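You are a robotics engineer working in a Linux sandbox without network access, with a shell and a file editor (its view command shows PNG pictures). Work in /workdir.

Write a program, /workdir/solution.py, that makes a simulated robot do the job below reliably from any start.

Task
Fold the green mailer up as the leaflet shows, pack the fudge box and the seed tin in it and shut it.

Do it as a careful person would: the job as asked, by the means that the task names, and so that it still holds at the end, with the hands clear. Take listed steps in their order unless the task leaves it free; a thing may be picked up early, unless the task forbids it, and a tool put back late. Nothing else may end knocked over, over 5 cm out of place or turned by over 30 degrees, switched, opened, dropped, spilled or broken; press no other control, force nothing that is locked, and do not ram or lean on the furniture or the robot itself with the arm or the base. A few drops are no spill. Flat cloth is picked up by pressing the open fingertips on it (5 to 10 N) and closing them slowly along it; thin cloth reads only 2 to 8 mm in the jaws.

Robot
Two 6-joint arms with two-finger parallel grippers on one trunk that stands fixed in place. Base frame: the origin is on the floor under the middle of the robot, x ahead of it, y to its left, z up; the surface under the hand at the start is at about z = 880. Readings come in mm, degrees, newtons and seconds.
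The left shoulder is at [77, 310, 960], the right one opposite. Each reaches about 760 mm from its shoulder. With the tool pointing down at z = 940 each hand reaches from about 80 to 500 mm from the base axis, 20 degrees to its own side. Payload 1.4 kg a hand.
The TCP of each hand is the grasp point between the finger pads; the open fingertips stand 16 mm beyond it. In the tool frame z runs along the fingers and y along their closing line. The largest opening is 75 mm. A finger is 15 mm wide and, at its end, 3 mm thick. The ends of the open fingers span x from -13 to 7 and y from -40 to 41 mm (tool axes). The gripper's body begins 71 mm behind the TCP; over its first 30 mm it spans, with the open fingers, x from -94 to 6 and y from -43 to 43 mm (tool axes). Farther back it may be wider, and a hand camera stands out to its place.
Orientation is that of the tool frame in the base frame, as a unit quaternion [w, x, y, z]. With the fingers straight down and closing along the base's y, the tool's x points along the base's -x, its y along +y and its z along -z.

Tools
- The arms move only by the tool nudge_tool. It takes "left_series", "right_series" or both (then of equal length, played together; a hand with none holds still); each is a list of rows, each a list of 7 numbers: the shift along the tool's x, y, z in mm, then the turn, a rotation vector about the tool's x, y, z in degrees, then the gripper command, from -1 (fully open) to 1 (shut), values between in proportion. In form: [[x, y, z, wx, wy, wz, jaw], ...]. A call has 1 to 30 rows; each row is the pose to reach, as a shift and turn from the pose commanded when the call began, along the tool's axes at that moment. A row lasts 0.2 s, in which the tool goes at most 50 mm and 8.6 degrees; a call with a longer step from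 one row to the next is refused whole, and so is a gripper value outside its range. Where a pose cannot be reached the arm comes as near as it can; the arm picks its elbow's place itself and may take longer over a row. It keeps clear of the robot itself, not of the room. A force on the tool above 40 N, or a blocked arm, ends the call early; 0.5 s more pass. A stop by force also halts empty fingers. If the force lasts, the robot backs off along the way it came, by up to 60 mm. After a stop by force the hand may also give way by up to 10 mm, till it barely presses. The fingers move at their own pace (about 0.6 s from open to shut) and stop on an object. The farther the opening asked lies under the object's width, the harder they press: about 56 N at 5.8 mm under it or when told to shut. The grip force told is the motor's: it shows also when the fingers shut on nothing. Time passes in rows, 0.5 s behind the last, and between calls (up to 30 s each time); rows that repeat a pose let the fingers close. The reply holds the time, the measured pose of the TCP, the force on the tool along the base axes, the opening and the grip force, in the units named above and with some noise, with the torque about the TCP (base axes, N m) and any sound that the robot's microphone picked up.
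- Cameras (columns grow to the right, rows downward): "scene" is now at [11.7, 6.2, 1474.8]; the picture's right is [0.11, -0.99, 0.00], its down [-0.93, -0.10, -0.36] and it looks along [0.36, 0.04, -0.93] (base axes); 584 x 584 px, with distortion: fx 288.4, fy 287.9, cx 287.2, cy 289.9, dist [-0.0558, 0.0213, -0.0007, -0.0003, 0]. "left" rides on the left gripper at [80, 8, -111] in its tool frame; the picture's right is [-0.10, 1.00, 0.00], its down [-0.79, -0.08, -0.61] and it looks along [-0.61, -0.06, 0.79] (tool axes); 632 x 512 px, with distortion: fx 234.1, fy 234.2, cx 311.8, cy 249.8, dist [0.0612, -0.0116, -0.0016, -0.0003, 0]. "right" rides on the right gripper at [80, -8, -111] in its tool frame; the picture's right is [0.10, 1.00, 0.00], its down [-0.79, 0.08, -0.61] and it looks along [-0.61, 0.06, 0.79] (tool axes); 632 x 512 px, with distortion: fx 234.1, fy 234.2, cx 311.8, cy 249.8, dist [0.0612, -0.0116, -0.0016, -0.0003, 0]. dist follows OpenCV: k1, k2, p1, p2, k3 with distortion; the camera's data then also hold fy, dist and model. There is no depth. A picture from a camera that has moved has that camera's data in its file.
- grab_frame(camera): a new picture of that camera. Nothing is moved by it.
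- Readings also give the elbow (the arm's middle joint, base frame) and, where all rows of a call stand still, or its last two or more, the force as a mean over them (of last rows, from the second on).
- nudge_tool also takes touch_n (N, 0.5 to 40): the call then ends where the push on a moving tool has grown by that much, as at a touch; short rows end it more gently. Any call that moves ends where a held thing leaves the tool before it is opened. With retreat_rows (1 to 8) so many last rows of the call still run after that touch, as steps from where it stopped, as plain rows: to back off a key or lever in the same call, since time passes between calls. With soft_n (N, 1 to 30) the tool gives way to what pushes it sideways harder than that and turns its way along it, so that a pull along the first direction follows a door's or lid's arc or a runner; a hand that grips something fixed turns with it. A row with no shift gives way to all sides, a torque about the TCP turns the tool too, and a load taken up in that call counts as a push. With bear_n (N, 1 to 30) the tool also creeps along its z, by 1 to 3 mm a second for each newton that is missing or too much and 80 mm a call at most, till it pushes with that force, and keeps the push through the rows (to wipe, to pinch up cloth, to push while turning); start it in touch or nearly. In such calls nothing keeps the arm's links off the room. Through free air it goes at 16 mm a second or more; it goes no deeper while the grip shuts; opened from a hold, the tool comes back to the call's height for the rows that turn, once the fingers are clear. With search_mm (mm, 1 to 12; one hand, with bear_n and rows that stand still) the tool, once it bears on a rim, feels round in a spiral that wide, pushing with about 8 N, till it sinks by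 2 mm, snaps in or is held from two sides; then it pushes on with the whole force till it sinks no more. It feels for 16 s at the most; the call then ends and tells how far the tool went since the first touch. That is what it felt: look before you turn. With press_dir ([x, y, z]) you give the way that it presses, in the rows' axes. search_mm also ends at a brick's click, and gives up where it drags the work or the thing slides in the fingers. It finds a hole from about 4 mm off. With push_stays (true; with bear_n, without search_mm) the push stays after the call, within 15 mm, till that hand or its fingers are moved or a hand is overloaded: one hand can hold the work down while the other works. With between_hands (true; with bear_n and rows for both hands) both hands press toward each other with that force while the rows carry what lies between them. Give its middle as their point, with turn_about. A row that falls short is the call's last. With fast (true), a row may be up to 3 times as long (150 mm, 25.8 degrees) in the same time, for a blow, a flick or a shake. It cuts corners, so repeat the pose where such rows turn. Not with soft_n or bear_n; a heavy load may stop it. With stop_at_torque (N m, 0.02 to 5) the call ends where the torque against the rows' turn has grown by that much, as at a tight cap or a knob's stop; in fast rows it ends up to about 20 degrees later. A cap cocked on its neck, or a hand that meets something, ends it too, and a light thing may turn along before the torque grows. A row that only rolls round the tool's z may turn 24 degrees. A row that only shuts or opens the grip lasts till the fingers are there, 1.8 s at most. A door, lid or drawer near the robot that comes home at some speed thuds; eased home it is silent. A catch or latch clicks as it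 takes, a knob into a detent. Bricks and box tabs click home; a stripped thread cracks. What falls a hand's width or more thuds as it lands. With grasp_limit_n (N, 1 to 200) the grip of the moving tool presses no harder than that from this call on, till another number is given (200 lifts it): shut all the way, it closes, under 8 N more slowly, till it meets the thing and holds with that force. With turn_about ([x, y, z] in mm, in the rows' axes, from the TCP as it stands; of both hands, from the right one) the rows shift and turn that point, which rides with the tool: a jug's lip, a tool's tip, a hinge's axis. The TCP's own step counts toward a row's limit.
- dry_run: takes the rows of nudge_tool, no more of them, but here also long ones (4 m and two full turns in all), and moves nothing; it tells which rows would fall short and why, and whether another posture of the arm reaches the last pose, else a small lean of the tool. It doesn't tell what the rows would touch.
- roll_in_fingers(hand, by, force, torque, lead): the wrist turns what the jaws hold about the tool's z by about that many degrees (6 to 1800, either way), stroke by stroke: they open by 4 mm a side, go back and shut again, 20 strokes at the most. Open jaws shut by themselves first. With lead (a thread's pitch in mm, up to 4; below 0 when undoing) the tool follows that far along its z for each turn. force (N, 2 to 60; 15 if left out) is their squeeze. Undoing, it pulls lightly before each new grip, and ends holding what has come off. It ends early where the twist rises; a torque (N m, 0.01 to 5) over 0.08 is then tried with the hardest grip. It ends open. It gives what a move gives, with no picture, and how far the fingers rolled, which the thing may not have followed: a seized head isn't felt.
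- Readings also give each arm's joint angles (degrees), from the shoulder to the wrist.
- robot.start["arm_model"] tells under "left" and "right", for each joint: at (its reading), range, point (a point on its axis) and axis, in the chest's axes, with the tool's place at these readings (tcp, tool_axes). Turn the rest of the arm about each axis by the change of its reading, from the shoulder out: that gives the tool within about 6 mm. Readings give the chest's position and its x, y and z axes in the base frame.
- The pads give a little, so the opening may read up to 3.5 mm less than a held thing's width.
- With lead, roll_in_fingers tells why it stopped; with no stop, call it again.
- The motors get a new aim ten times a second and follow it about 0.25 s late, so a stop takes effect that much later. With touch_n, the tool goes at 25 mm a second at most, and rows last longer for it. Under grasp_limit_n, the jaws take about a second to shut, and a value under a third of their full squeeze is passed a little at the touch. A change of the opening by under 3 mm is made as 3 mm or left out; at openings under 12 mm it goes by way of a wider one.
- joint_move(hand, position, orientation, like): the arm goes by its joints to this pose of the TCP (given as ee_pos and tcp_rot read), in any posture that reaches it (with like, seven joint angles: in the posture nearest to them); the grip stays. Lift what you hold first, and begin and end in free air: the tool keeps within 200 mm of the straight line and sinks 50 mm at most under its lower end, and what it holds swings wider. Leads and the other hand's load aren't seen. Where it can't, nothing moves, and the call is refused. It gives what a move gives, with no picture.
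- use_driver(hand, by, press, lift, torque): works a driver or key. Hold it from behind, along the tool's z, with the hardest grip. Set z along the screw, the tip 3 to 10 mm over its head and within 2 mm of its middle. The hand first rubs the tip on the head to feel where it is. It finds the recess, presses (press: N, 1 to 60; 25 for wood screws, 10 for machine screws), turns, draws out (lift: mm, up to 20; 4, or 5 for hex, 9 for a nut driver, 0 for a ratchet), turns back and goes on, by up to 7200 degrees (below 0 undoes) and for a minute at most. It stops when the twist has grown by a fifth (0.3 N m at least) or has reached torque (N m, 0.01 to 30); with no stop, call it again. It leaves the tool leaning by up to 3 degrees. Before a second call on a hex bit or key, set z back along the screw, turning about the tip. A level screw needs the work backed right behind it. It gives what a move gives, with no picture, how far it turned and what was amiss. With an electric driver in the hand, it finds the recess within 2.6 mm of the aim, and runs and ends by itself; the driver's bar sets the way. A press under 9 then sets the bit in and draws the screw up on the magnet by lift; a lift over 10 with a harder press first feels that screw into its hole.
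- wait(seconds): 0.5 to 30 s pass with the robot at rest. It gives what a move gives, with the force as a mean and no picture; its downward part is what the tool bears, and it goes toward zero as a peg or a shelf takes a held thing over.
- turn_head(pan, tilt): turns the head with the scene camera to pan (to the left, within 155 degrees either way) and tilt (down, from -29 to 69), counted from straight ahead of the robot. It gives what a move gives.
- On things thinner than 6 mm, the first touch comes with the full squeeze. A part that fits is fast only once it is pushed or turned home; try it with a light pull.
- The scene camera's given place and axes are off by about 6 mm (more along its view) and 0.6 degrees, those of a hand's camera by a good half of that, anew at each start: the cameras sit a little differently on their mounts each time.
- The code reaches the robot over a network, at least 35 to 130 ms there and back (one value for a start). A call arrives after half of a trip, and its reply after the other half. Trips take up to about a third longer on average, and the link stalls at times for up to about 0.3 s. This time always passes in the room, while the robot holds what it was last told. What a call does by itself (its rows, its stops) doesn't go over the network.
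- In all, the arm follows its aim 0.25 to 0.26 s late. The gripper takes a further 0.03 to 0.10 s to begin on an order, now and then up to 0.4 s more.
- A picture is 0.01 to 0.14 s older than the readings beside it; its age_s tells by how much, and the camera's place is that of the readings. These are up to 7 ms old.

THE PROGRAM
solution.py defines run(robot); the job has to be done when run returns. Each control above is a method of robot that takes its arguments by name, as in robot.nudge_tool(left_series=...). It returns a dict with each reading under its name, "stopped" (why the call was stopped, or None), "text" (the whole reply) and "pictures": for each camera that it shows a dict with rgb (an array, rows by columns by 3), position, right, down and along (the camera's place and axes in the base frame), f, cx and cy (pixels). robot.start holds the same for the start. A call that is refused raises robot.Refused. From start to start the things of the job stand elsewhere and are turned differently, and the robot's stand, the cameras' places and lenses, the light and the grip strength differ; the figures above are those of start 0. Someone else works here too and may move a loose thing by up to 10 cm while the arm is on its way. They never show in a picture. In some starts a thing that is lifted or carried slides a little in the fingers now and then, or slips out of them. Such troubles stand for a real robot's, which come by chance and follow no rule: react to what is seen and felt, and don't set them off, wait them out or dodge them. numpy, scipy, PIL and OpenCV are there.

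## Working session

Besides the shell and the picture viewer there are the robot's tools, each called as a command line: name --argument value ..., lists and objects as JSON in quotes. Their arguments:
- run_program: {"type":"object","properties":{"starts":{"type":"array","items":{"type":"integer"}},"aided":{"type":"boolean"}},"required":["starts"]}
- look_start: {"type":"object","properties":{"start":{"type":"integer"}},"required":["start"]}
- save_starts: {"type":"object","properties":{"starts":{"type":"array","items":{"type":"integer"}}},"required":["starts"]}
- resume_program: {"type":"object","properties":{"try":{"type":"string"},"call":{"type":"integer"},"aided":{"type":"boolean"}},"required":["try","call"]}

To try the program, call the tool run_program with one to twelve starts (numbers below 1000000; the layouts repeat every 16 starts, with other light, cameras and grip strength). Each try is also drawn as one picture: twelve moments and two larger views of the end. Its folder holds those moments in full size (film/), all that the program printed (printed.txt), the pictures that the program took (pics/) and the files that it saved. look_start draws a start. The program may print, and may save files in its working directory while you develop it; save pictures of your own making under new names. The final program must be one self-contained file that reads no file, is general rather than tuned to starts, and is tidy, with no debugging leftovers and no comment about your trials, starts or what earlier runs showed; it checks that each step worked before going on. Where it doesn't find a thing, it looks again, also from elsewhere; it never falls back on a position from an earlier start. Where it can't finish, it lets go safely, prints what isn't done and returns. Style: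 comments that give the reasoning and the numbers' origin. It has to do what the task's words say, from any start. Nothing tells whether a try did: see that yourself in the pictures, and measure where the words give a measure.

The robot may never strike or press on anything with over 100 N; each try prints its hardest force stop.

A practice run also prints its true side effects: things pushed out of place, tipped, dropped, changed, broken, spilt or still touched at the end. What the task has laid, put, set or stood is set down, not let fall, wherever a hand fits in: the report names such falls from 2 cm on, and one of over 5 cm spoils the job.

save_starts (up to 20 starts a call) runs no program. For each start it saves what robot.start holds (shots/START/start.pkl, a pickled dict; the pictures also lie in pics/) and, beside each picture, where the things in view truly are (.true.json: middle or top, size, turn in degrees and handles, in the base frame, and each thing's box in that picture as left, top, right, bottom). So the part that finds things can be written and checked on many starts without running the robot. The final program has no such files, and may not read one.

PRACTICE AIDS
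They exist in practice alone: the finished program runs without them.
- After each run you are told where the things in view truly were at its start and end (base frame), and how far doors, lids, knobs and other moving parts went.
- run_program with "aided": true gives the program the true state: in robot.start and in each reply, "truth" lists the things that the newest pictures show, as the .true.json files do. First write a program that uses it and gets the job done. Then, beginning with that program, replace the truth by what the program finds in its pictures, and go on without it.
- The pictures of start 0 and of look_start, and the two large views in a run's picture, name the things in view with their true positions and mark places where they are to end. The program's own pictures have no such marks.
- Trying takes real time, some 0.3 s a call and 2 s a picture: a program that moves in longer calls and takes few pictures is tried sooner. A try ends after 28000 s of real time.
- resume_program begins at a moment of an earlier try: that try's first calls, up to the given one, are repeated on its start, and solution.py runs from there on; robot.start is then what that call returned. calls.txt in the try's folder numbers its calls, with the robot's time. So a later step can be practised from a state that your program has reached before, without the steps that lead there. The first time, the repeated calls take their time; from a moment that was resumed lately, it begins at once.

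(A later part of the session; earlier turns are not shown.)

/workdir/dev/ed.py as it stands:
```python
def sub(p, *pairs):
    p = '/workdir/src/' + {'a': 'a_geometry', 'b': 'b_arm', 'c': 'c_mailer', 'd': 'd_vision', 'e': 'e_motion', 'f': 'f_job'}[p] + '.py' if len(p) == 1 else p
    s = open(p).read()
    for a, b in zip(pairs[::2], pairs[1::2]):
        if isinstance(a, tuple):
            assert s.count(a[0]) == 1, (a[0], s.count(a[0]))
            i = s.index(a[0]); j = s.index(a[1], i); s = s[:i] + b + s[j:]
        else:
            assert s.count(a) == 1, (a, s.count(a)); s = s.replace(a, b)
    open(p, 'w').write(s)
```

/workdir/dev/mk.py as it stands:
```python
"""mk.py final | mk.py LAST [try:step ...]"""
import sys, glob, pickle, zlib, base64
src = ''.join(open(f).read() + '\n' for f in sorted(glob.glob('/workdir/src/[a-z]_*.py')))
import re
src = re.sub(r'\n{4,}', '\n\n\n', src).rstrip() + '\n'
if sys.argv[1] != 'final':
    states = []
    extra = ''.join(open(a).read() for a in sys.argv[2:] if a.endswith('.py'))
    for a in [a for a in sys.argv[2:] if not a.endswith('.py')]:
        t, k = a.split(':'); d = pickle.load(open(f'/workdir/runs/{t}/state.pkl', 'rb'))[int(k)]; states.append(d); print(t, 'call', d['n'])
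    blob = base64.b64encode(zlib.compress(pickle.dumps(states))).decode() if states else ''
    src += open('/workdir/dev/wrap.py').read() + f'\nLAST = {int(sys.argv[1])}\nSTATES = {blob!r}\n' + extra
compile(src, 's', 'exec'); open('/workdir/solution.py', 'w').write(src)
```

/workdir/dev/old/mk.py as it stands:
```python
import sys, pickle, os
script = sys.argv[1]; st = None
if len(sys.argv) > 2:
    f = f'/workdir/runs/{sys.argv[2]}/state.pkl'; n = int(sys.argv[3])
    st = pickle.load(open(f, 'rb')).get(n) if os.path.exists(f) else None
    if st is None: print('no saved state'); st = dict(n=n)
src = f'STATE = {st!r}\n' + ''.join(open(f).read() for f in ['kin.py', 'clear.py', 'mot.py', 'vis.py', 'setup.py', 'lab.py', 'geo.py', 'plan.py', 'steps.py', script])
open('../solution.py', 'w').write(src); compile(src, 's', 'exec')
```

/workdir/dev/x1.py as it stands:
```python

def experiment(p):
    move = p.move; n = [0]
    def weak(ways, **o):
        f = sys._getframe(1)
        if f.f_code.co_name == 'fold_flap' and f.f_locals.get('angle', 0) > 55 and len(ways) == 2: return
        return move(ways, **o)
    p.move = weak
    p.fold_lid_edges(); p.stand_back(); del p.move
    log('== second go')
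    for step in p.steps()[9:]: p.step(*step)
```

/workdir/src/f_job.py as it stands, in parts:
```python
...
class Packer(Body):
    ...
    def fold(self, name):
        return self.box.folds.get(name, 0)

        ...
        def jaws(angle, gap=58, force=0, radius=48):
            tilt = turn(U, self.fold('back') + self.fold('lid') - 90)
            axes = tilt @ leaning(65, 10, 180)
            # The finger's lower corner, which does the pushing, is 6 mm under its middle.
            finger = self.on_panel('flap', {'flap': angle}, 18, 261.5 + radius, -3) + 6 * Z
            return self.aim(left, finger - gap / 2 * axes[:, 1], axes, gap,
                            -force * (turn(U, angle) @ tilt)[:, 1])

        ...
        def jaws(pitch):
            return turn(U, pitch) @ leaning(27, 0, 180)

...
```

```bash
cd /workdir/dev; cp old/final_079.py ../solution.py; r=$(ls ../runs | tail -1); grep -B9 -A52 'second go' ../runs/$r/log.txt | grep -v watch | sed -E 's/ (L|R)(F|B)E=[0-9\/]+//g; s/ (L|R)(OW|WT|IW)=[0-9\/]+//g' | cut -c1-170 | head -60
```

```text
[345 508] weak:1962<fold_flap l[-20 63 233] d[0 -3 2] F[-1 6 4] w57.7 r[70 73 128] d[0 -5 0] F[1 -6 -2] w5.5/54 M[383 48 742]-90 FL=46
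[346 510] weak:1962<fold_flap l[-20 63 233] d[0 -3 2] F[0 6 3] w57.7
[347 512] weak:1962<fold_flap l[-19 47 271] d[-1 0 1] F[0 -1 -2] w61.8 M[381 49 742]-92 LI=1 FL=38
[348 516] weak:1962<swing r[69 21 106] d[-1 -2 -1] F[0 2 4] w5.5/54 M[379 51 743]-94/1 BA=91 LI=47
[349 518] weak:1962<swing r[69 43 122] d[-1 -2 0] F[-1 0 -3] w5.5/54 M[379 52 742]-94 LI=23
[350 521] weak:1962<leave_wing r[160 43 122] d[0 0 1] F[-1 -1 -1] w62.2 M[379 53 741]-94 LI=21 RW=104
   look 355 stand_back moved[-6.2  6.9 -2. ] err[-0.5 -0.4  0.5] BA=90/91 LI=23/21 FL=38/38 LW=102/100 RW=104/104 8s
== second go
[356 531] travel:905<approach l[-106 -41 217] d[0 1 0] F[-3 2 0] w49.6
   look 359 approach moved[ 0.2 -0.4 -0.1] err[-0.3 -0.7  0.4] 7s
[360 534] pinch:1078<take_flap l[-60 -7 198] d[0 0 0] F[1 1 1] w2.2/54
[361 536] travel:905<approach r[181 94 146] d[-1 0 0] F[0 -2 2] w62.2 M[379 53 742]-94
   look 364 approach moved[-0.5 -1.   0.7] err[-0.8 -1.8  1.1] 7s
[365 538] take_wing:1703<fold_lid_edges r[100 33 122] d[0 1 -1] F[0 2 2] w62.2 M[379 54 742]-94
[366 539] take_wing:1705<fold_lid_edges r[69 33 119] d[-1 2 2] F[2 -2 2] w62.2 RW=128
[367 541] take_wing:1706<fold_lid_edges r[69 40 122] d[-1 0 1] F[2 -2 2] w5.9/55 RW=172
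[368 543] release:921<fold_lid_edges l[-106 -37 221] d[0 -2 0] F[1 2 -2] w38.1 M[380 54 742]-94
[369 544] swing:1726<fold_lid_edges r[69 65 128] d[-1 0 0] F[1 -2 0] w5.9/54 M[380 55 742]-95 BA=89 LI=2
[370 546] travel:905<approach l[-179 124 131] d[-1 -2 -3] F[3 -5 2] w62.2
   look 373 approach moved[-2.1  2.2 -1.7] err[-0.9 -0.5  0.4] LI=7/2 FL=32/38 RW=173/172 8s
[374 550] take_wing:1703<fold_lid_edges l[-101 55 126] d[1 1 2] F[-3 4 -2] w62.2 M[380 56 742]-95
[375 552] take_wing:1705<fold_lid_edges l[-69 54 126] d[1 1 2] F[-2 1 0] w62.2 LW=126
[376 553] take_wing:1706<fold_lid_edges l[-69 61 128] d[1 1 0] F[0 -3 2] w5.9/54 M[377 55 742]-94 LW=172
[377 557] fold_lid_edges:1739<counted l[-69 61 128] d[1 1 0] F[0 -2 1] w5.9/54 M[378 54 742]-93
[378 559] leave_wing:1715<fold_lid_edges l[-159 67 130] d[-1 -1 -1] F[0 2 -1] w61.8 M[377 55 742]-94 LW=103
[379 563] travel:905<fold_flap l[-21 144 289] d[2 0 2] F[-1 6 2] w57.7 M[377 56 742]-95
[380 564] fold_flap:1679<fold_lid_edges l[-20 120 244] d[1 0 1] F[-1 4 0] w57.7
[381 566] fold_flap:1684<fold_lid_edges l[-18 79 249] d[-1 12 4] F[-2 6 1] w57.7 r[70 80 129] d[-2 -16 -1] F[2 -2 2] w5.9/54 M[401 56 742]-97 LI=5
[382 566] fold_flap:1684<fold_lid_edges l[-20 60 239] d[0 12 8] F[-2 4 1] w57.7 r[70 79 129] d[-2 -15 -1] F[0 2 -1] w5.9/54
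[383 567] fold_flap:1684<fold_lid_edges l[-22 48 224] d[3 10 11] F[0 4 0] w57.7 r[70 79 129] d[-2 -14 -1] F[1 -2 1] w5.9/54
[384 568] fold_flap:1684<fold_lid_edges l[-24 47 198] d[5 0 10] F[-1 4 1] w57.7 r[69 72 130] d[0 -8 -1] F[-1 3 0] w5.9/54 M[394 56 742]-96
[385 570] fold_flap:1684<fold_lid_edges l[-25 50 184] d[6 -4 9] F[0 -3 0] w53.6 r[69 71 129] d[-1 -7 -1] F[0 2 -1] w5.9/54 M[392 56 742]-96
[386 571] fold_flap:1684<fold_lid_edges l[-25 53 179] d[6 -8 4] F[-2 -2 6] w44.8 r[69 70 129] d[0 -5 -1] F[0 2 0] w5.9/54 M[390 55 742]-96
[387 573] fold_flap:1687<fold_lid_edges l[-25 53 179] d[6 -8 4] F[-2 -2 5] w44.8 M[390 55 741]-96
[388 575] fold_flap:1688<fold_lid_edges l[-21 46 268] d[2 -1 4] F[0 1 -2] w61.8 M[390 56 741]-96 LI=3
[389 579] swing:1726<fold_lid_edges r[69 23 110] d[-1 -2 -1] F[0 1 3] w5.9/54 M[389 56 743]-98/1 BA=91 LI=44
[390 581] swing:1726<fold_lid_edges r[68 44 125] d[0 -2 -1] F[-1 1 -4] w5.9/54 M[388 58 742]-97 LI=21
[391 584] leave_wing:1715<fold_lid_edges r[160 45 123] d[0 -1 1] F[-1 -1 -3] w61.4 M[388 59 741]-97 LI=18 RW=104
   look 396 stand_back moved[-4.2  8.1 -2.5] err[-0.5 -0.  -0.1] BA=90/91 LI=19/18 FL=37/38 LW=107/103 RW=103/104 8s
[397 592] travel:905<approach l[-152 0 63] d[0 0 -1] F[1 -4 1] w74.7
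[398 594] travel:905<approach r[152 -2 63] d[0 2 0] F[0 0 1] w74.7
   look 401 approach moved[-0.3  0.1 -0.2] err[-0.7  0.1 -0.2] 6s
[402 597] slide_tray:1192<fold_lid_edges l[-130 32 45] d[-2 -2 -3] F[-18 2 2] w75.1 r[95 3 46] d[-3 -1 -4] F[23 -8 8] w74.7 M[389 60 742]-96 BA=90 LW=122 RW=125
[403 598] slide_tray:1196<fold_lid_edges l[-114 5 44] d[1 -5 -2] F[-22 3 4] w74.7 r[114 3 45] d[-1 -3 -3] F[16 -3 4] w74.7 M[377 42 741]-90
[404 600] slide_tray:1198<fold_lid_edges l[-138 1 42] d[0 -1 0] F[2 1 -1] w74.7 r[138 1 42] d[0 -1 0] F[-2 3 -2] w74.7 M[377 41 741]-90 LW=103 RW=104
   look 409 stand_back moved[-2.1  3.9  0.2] err[-1.1 -1.1  0.2] FR=90/90 BA=89/90 LI=22/20 FL=38/38 LW=106/103 RW=101/104 8s
[410 610] travel:905<approach l[-106 -35 220] d[0 1 1] F[-1 -1 -1] w50.0
   look 413 approach moved[ 1.1 -0.3 -0.2] err[-0.  -1.4 -0. ] 6s
[414 614] pinch:1078<take_flap l[-60 -2 200] d[0 0 0] F[0 -3 1] w2.2/54
[415 615] travel:905<approach r[180 97 146] d[0 0 -1] F[0 0 2] w61.4
   look 418 approach moved[-0.7 -0.2  0.3] err[-0.8 -1.6  0.3] 7s
[419 618] take_wing:1703<fold_lid_edges r[100 36 122] d[0 0 -1] F[1 1 2] w61.4
[420 619] take_wing:1705<fold_lid_edges r[68 35 121] d[0 2 1] F[2 -2 1] w61.4 RW=129
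[421 620] take_wing:1706<fold_lid_edges r[69 41 123] d[-1 1 0] F[2 -4 2] w5.9/54 M[377 41 742]-90 RW=172
[422 623] release:921<fold_lid_edges l[-93 -26 238] d[-1 0 2] F[1 0 -4] w38.1 M[378 41 742]-91
[423 624] swing:1726<fold_lid_edges r[68 67 129] d[0 -2 0] F[0 -5 1] w5.9/54 M[380 44 742]-91 LI=2
```

```bash
cd /workdir/dev; export OMP_NUM_THREADS=1 OPENBLAS_NUM_THREADS=1; cat > e_.py <<'EOF'
from ed import sub
sub('f', '''        left, right, held = self.left, self.right, self.right.aim
''', '''        left, right, held, bent = self.left, self.right, self.right.aim, self.fold('flap')
''', '''            push = jaws(angle, gap, 5)
''', '''            push = jaws(angle, gap, 5 * (angle > bent))
''')
EOF
python3 e_.py; python3 mk.py 10 090_start117:9 x1.py
```

```text
090_start117 call 305
```

resume_program --try "090_start117" --call 305 --aided true

```text
start 117: the program ran to its end; ended at 620 s after 110 calls; force stops 0; side effects: none; picture: runs/094_start117/film.png
truly, at the start (base frame, mm): green mailer middle [310.0, 138.0, 741.0], turned -79.0 degrees; fudge box middle [300.0, -295.0, 759.0], turned 153.0 degrees; green mailer inside top [314.0, 138.0, 743.0], turned -79.0 degrees; seed tin middle [350.0, -209.0, 758.0], turned 146.0 degrees; gift board middle [325.0, -252.0, 744.0], turned 150.0 degrees; green mailer right inner wall middle [352.0, -70.0, 741.0], turned to 0.0 degrees (shut 90.0, open 0.0); green mailer right wall top middle [345.0, -36.0, 741.0], turned to 0.0 degrees (shut 90.0, open 0.0); green mailer front wall middle [213.0, 118.0, 741.0], turned to 0.0 degrees (shut 90.0, open 0.0); green mailer right outer wall middle [338.0, -1.0, 741.0], turned to 0.0 degrees (shut 90.0, open 0.0); green mailer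 right front ear middle [241.0, -14.0, 741.0], turned to -0.0 degrees (shut 90.0, open 0.0); green mailer right back ear middle [433.0, 25.0, 741.0], turned to 0.0 degrees (shut 90.0, open 0.0); green mailer left front ear middle [187.0, 250.0, 741.0], turned to -0.0 degrees (shut 90.0, open 0.0); green mailer back wall middle [407.0, 157.0, 741.0], turned to -0.0 degrees (shut 90.0, open 0.0); green mailer left outer wall middle [282.0, 276.0, 741.0], turned to 0.0 degrees (shut 90.0, open 0.0); green mailer left wall top middle [275.0, 311.0, 741.0], turned to 0.0 degrees (shut 90.0, open 0.0); green mailer left back ear middle [379.0, 289.0, 741.0], turned to 0.0 degrees (shut 90.0, open 0.0)
truly, at the end (base frame, mm): green mailer middle [384.0, 58.0, 741.0], turned -98.0 degrees; green mailer left wall top middle [399.0, 163.0, 807.0], turned to 80.7 degrees (shut 90.0, open 0.0); green mailer right wall top middle [369.0, -46.0, 807.0], turned to 81.9 degrees (shut 90.0, open 0.0); green mailer left outer wall middle [400.0, 166.0, 774.0], turned to 89.6 degrees (shut 90.0, open 0.0); green mailer left inner wall middle [399.0, 159.0, 776.0], turned to 98.6 degrees (shut 90.0, open 0.0); green mailer right outer wall middle [368.0, -49.0, 774.0], turned to 89.6 degrees (shut 90.0, open 0.0); green mailer right inner wall middle [369.0, -42.0, 775.0], turned to 97.4 degrees (shut 90.0, open 0.0); green mailer right lid wing middle [370.0, -32.0, 780.0], turned to 103.2 degrees (shut 90.0, open 0.0); gift board middle [325.0, -252.0, 744.0], turned 150.0 degrees; green mailer lid middle [384.0, 58.0, 804.0], turned to 90.9 degrees (shut 90.0, open 0.0); green mailer front wall middle [318.0, 68.0, 774.0], turned to 89.2 degrees (shut 90.0, open 0.0); green mailer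 tuck flap middle [321.0, 68.0, 773.0], turned to 88.8 degrees (shut 90.0, open 0.0); green mailer back wall middle [449.0, 49.0, 774.0], turned to 91.2 degrees (shut 90.0, open 0.0); sponge middle [535.0, -555.0, 896.0]; green mailer leaflet middle [832.0, -28.0, 873.0], turned -81.0 degrees
truly, parts that move: green mailer right inner wall turns from 90 (shut) to 0 (open) degrees: 0 at the start, 0 to 97.6 on the way, 97.4 at the end; green mailer right wall top turns from 90 (shut) to 0 (open) degrees: 0 at the start, 0 to 81.9 on the way, 81.9 at the end; green mailer front wall turns from 90 (shut) to 0 (open) degrees: 0 at the start, 0 to 89.5 on the way, 89.2 at the end; green mailer right outer wall turns from 90 (shut) to 0 (open) degrees: 0 at the start, 0 to 90.4 on the way, 89.6 at the end; green mailer right front ear turns from 90 (shut) to 0 (open) degrees: -0 at the start, -0 to 90 on the way, 89.6 at the end; green mailer right back ear turns from 90 (shut) to 0 (open) degrees: 0 at the start, 0 to 90.1 on the way, 89.6 at the end; green mailer left front ear turns from 90 (shut) to 0 (open) degrees: -0 at the start, -0 to 90.8 on the way, 89.6 at the end; green mailer back wall turns from 90 (shut) to 0 (open) degrees: -0 at the start, -0 to 91.2 on the way, 91.2 at the end
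```

```bash
cd /workdir/dev; cp old/final_079.py ../solution.py; r=$(ls ../runs | tail -1); sed -n '/second go/,$p' ../runs/$r/log.txt | grep -E "fold_flap|stand_back|==|!!" | sed -E 's/ (L|R)(F|B)E=[0-9\/]+//g; s/ (L|R)(OW|WT|IW)=[0-9\/]+//g' | cut -c1-170 | head -30
```

```text
== second go
[379 566] travel:905<fold_flap l[-21 145 290] d[2 0 2] F[0 3 0] w58.1 M[376 55 742]-94
[380 567] fold_flap:1679<fold_lid_edges l[-21 121 244] d[2 0 2] F[-1 6 0] w58.1
[381 568] fold_flap:1684<fold_lid_edges l[-20 92 251] d[0 0 2] F[-2 7 1] w58.1 r[70 62 129] d[0 1 -1] F[2 -2 0] w5.9/54
[382 569] fold_flap:1684<fold_lid_edges l[-20 64 240] d[1 9 7] F[0 -2 -1] w58.1 r[70 72 130] d[-1 -9 -2] F[1 -5 1] w5.9/54 M[390 55 742]-95 FL=44
[383 570] fold_flap:1684<fold_lid_edges l[-21 53 228] d[2 4 7] F[1 7 1] w58.1 r[70 72 130] d[-1 -9 -2] F[0 -1 -2] w5.9/54 LI=5 FL=60
[384 570] fold_flap:1684<fold_lid_edges l[-21 46 202] d[2 2 5] F[-1 4 4] w58.1 r[69 69 129] d[0 -6 -1] F[0 0 -1] w5.9/54 M[389 55 742]-95 FL=88
[385 571] fold_flap:1684<fold_lid_edges l[-21 47 190] d[2 0 2] F[0 -1 5] w54.0 r[69 69 129] d[0 -6 -1] F[0 1 -1] w5.9/55 FL=100
[386 573] fold_flap:1684<fold_lid_edges l[-20 50 183] d[1 -5 0] F[-1 -1 4] w45.1 r[69 68 129] d[0 -5 -1] F[-1 0 -2] w5.9/54 M[389 55 741]-95 FL=112
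[387 574] fold_flap:1687<fold_lid_edges l[-20 50 183] d[1 -5 0] F[-1 -1 5] w45.1
[388 577] fold_flap:1688<fold_lid_edges l[-19 45 271] d[-1 0 1] F[-1 -1 -2] w62.2 M[388 56 741]-95 FL=62
   look 396 stand_back moved[-4.2  8.6 -2.1] err[-1.2 -0.3  0.1] BA=90/91 LI=19/18 FL=63/62 LW=105/103 RW=102/104 7s
   look 415 stand_back moved[ 2.6 -3.7 -2.4] err[ 0.3  0.1 -0.3] LI=89/91 FL=87/89 7s
```

```bash
cd /workdir/dev; export OMP_NUM_THREADS=1 OPENBLAS_NUM_THREADS=1; python3 mk.py final; awk 'length > 100 {print FILENAME": "FNR}' ../solution.py; wc -l ../solution.py; python3 -m pyflakes ../solution.py 2>&1 | head; diff old/final_079.py ../solution.py; cp ../solution.py old/cand_095.py; rm -rf old/src_095; cp -r ../src old/src_095
```

```text
1848 ../solution.py
python3.13: No module named pyflakes
374,375c374,375
< # (G - R) / (G + R + 20) is about 0.2 on the card, -0.14 on the wood and 0 on the grey robot,
< # in light and in shade. An edge between card and wood is therefore never the robot's.
---
> # Without the camera's colour cast, (G - R) / (G + R + 20) is about 0.2 on the card, -0.11 on the
> # wood and 0 on the robot, in light and in shade. So no edge between card and wood is the robot's.
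387,388c387,388
<     def __init__(self, picture):
<         self.rgb = picture['rgb'].astype(np.float32)
---
>     def __init__(self, picture, tint=1):
>         self.rgb = (picture['rgb'] / tint).astype(np.float32)
485a486,494
> def find_tints(pictures):
>     """Each camera's colour cast, from a grey part of the robot that it always has in view: the
>     shoulder plate, or the gripper's body at the bottom of the picture."""
>     scene = View(pictures['scene'])
>     greys = {'scene': scene.from_above(scene.rgb, np.array([90, 0, 893]), 3, 12),
>              **{hand: pictures[hand]['rgb'][385:500, 235:385] for hand in ('left', 'right')}}
>     return {camera: (grey.mean((0, 1)) + 1) / (grey.mean() + 1) for camera, grey in greys.items()}
> 
> 
762a772
>         self.tints = find_tints(robot.start['pictures'])
782c792
<         return View(self.robot.grab_frame(camera=camera)['pictures'][camera])
---
>         return View(self.robot.grab_frame(camera=camera)['pictures'][camera], self.tints[camera])
1001c1011,1012
<         """The flat blank by the scene camera as it is read, turning the head if need be."""
---
>         """The flat blank by the scene camera as it is read. If need be, the head is turned and
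>         the left arm, which may hide it, is swung back."""
1003a1015
>                 self.travel(self.left, Aim(level(-60, 500, 1000, 120) @ about(0 * Z, V, 180), OPEN))
1006,1009c1018,1020
<             rough = search_box(view, self.box, 400, np.arange(-180, 180, 5), cell=8)[1]
<             score, blank = search_box(view, rough, 20, np.arange(-4, 5), cell=3)
<             if score > 0.6:
<                 return view, blank
---
>             score, rough = search_box(view, self.box, 400, np.arange(-180, 180, 5), cell=8)
>             if score > 0.5:  # an even green patch would score 0.3
>                 return view, search_box(view, rough, 20, np.arange(-4, 5), cell=3)[1]
1041,1042c1052,1053
<             for arm in self.arms:
<                 for aim in self.viewpoints(arm, go):
---
>             for arm, aims in [(arm, self.viewpoints(arm, go)) for arm in self.arms]:
>                 for aim in aims:
1606a1618,1619
>         if self.lag(arm)[2] > 9:
>             raise Trouble(f'a finger has come down on the {name}')
1640c1653
<         def grip():
---
>         def grip(lean):
1643c1656
<                             turn(U, tilt) @ leaning(50, 0, 0))
---
>                             turn(U, max(tilt, -3)) @ leaning(lean, 0, 0))
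1645,1646c1658,1661
<         self.approach({self.left: lambda: grip().withdrawn(60).opened(50)})
<         self.pinch(self.left, grip())
---
>         lean = self.choose((50, 70, 30), lambda lean: [
>             {self.left: grip(lean).withdrawn(back)} for back in (0, 60)], ample=2)
>         self.approach({self.left: lambda: grip(lean).withdrawn(60).opened(50)})
>         self.pinch(self.left, grip(lean))
1652c1667
<         left, right, held = self.left, self.right, self.right.aim
---
>         left, right, held, bent = self.left, self.right, self.right.aim, self.fold('flap')
1667c1682
<             push = jaws(angle, gap, 5)
---
>             push = jaws(angle, gap, 5 * (angle > bent))
1685,1690c1700,1710
<         self.approach({arm: lambda: self.fork(arm, 180, -48)})
<         self.expect({arm.name + ' wing': 170})
<         self.move({arm: [self.fork(arm, *at) for at in ((140, -48), (130, -10), (100, 8))]},
<                   step=18)
<         self.move({arm: [self.fork(arm, 68, 8)]}, step=12)
<         self.move({arm: [self.fork(arm, 68, 2, 0)]}, hold=3)
---
>         for behind in (56, 68):
>             self.approach({arm: lambda: self.fork(arm, 180, -behind)})
>             self.expect({arm.name + ' wing': 170})
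>             self.move({arm: [self.fork(arm, *at) for at in ((140, -behind), (130, -10), (100, 8))]},
>                       step=18)
>             self.move({arm: [self.fork(arm, 68, 8)]}, step=12)
>             self.move({arm: [self.fork(arm, 68, 2, 0)]}, hold=3)
>             if 4 < self.width(arm) < 10:  # two layers of card read 6
>                 return
>             self.leave_wing(arm)
>         raise Trouble(f'the {arm.name} hand has missed the wing')
1703a1724,1728
>         def swing(lid, hold=0):
>             angles = np.linspace(self.fold('lid'), lid, 7)[1:]
>             self.move({right: [holding(angle) for angle in angles]}, hold=hold)
>             self.expect({'lid': lid})
> 
1707a1733,1734
>         if self.fold('lid') > 8:  # as an earlier go leaves it, and then the hands would meet
>             swing(0)
1718,1722c1745,1746
<         rest = 0.6 * most - 6
<         self.move({right: [holding(lid) for lid in np.linspace(self.fold('lid'), most, 7)[1:]]},
<                   hold=6)
<         self.move({right: [holding(lid) for lid in np.linspace(most, rest, 4)[1:]]})
<         self.expect({'lid': rest})
---
>         swing(most, hold=6)
>         swing(0.6 * most - 6)
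```

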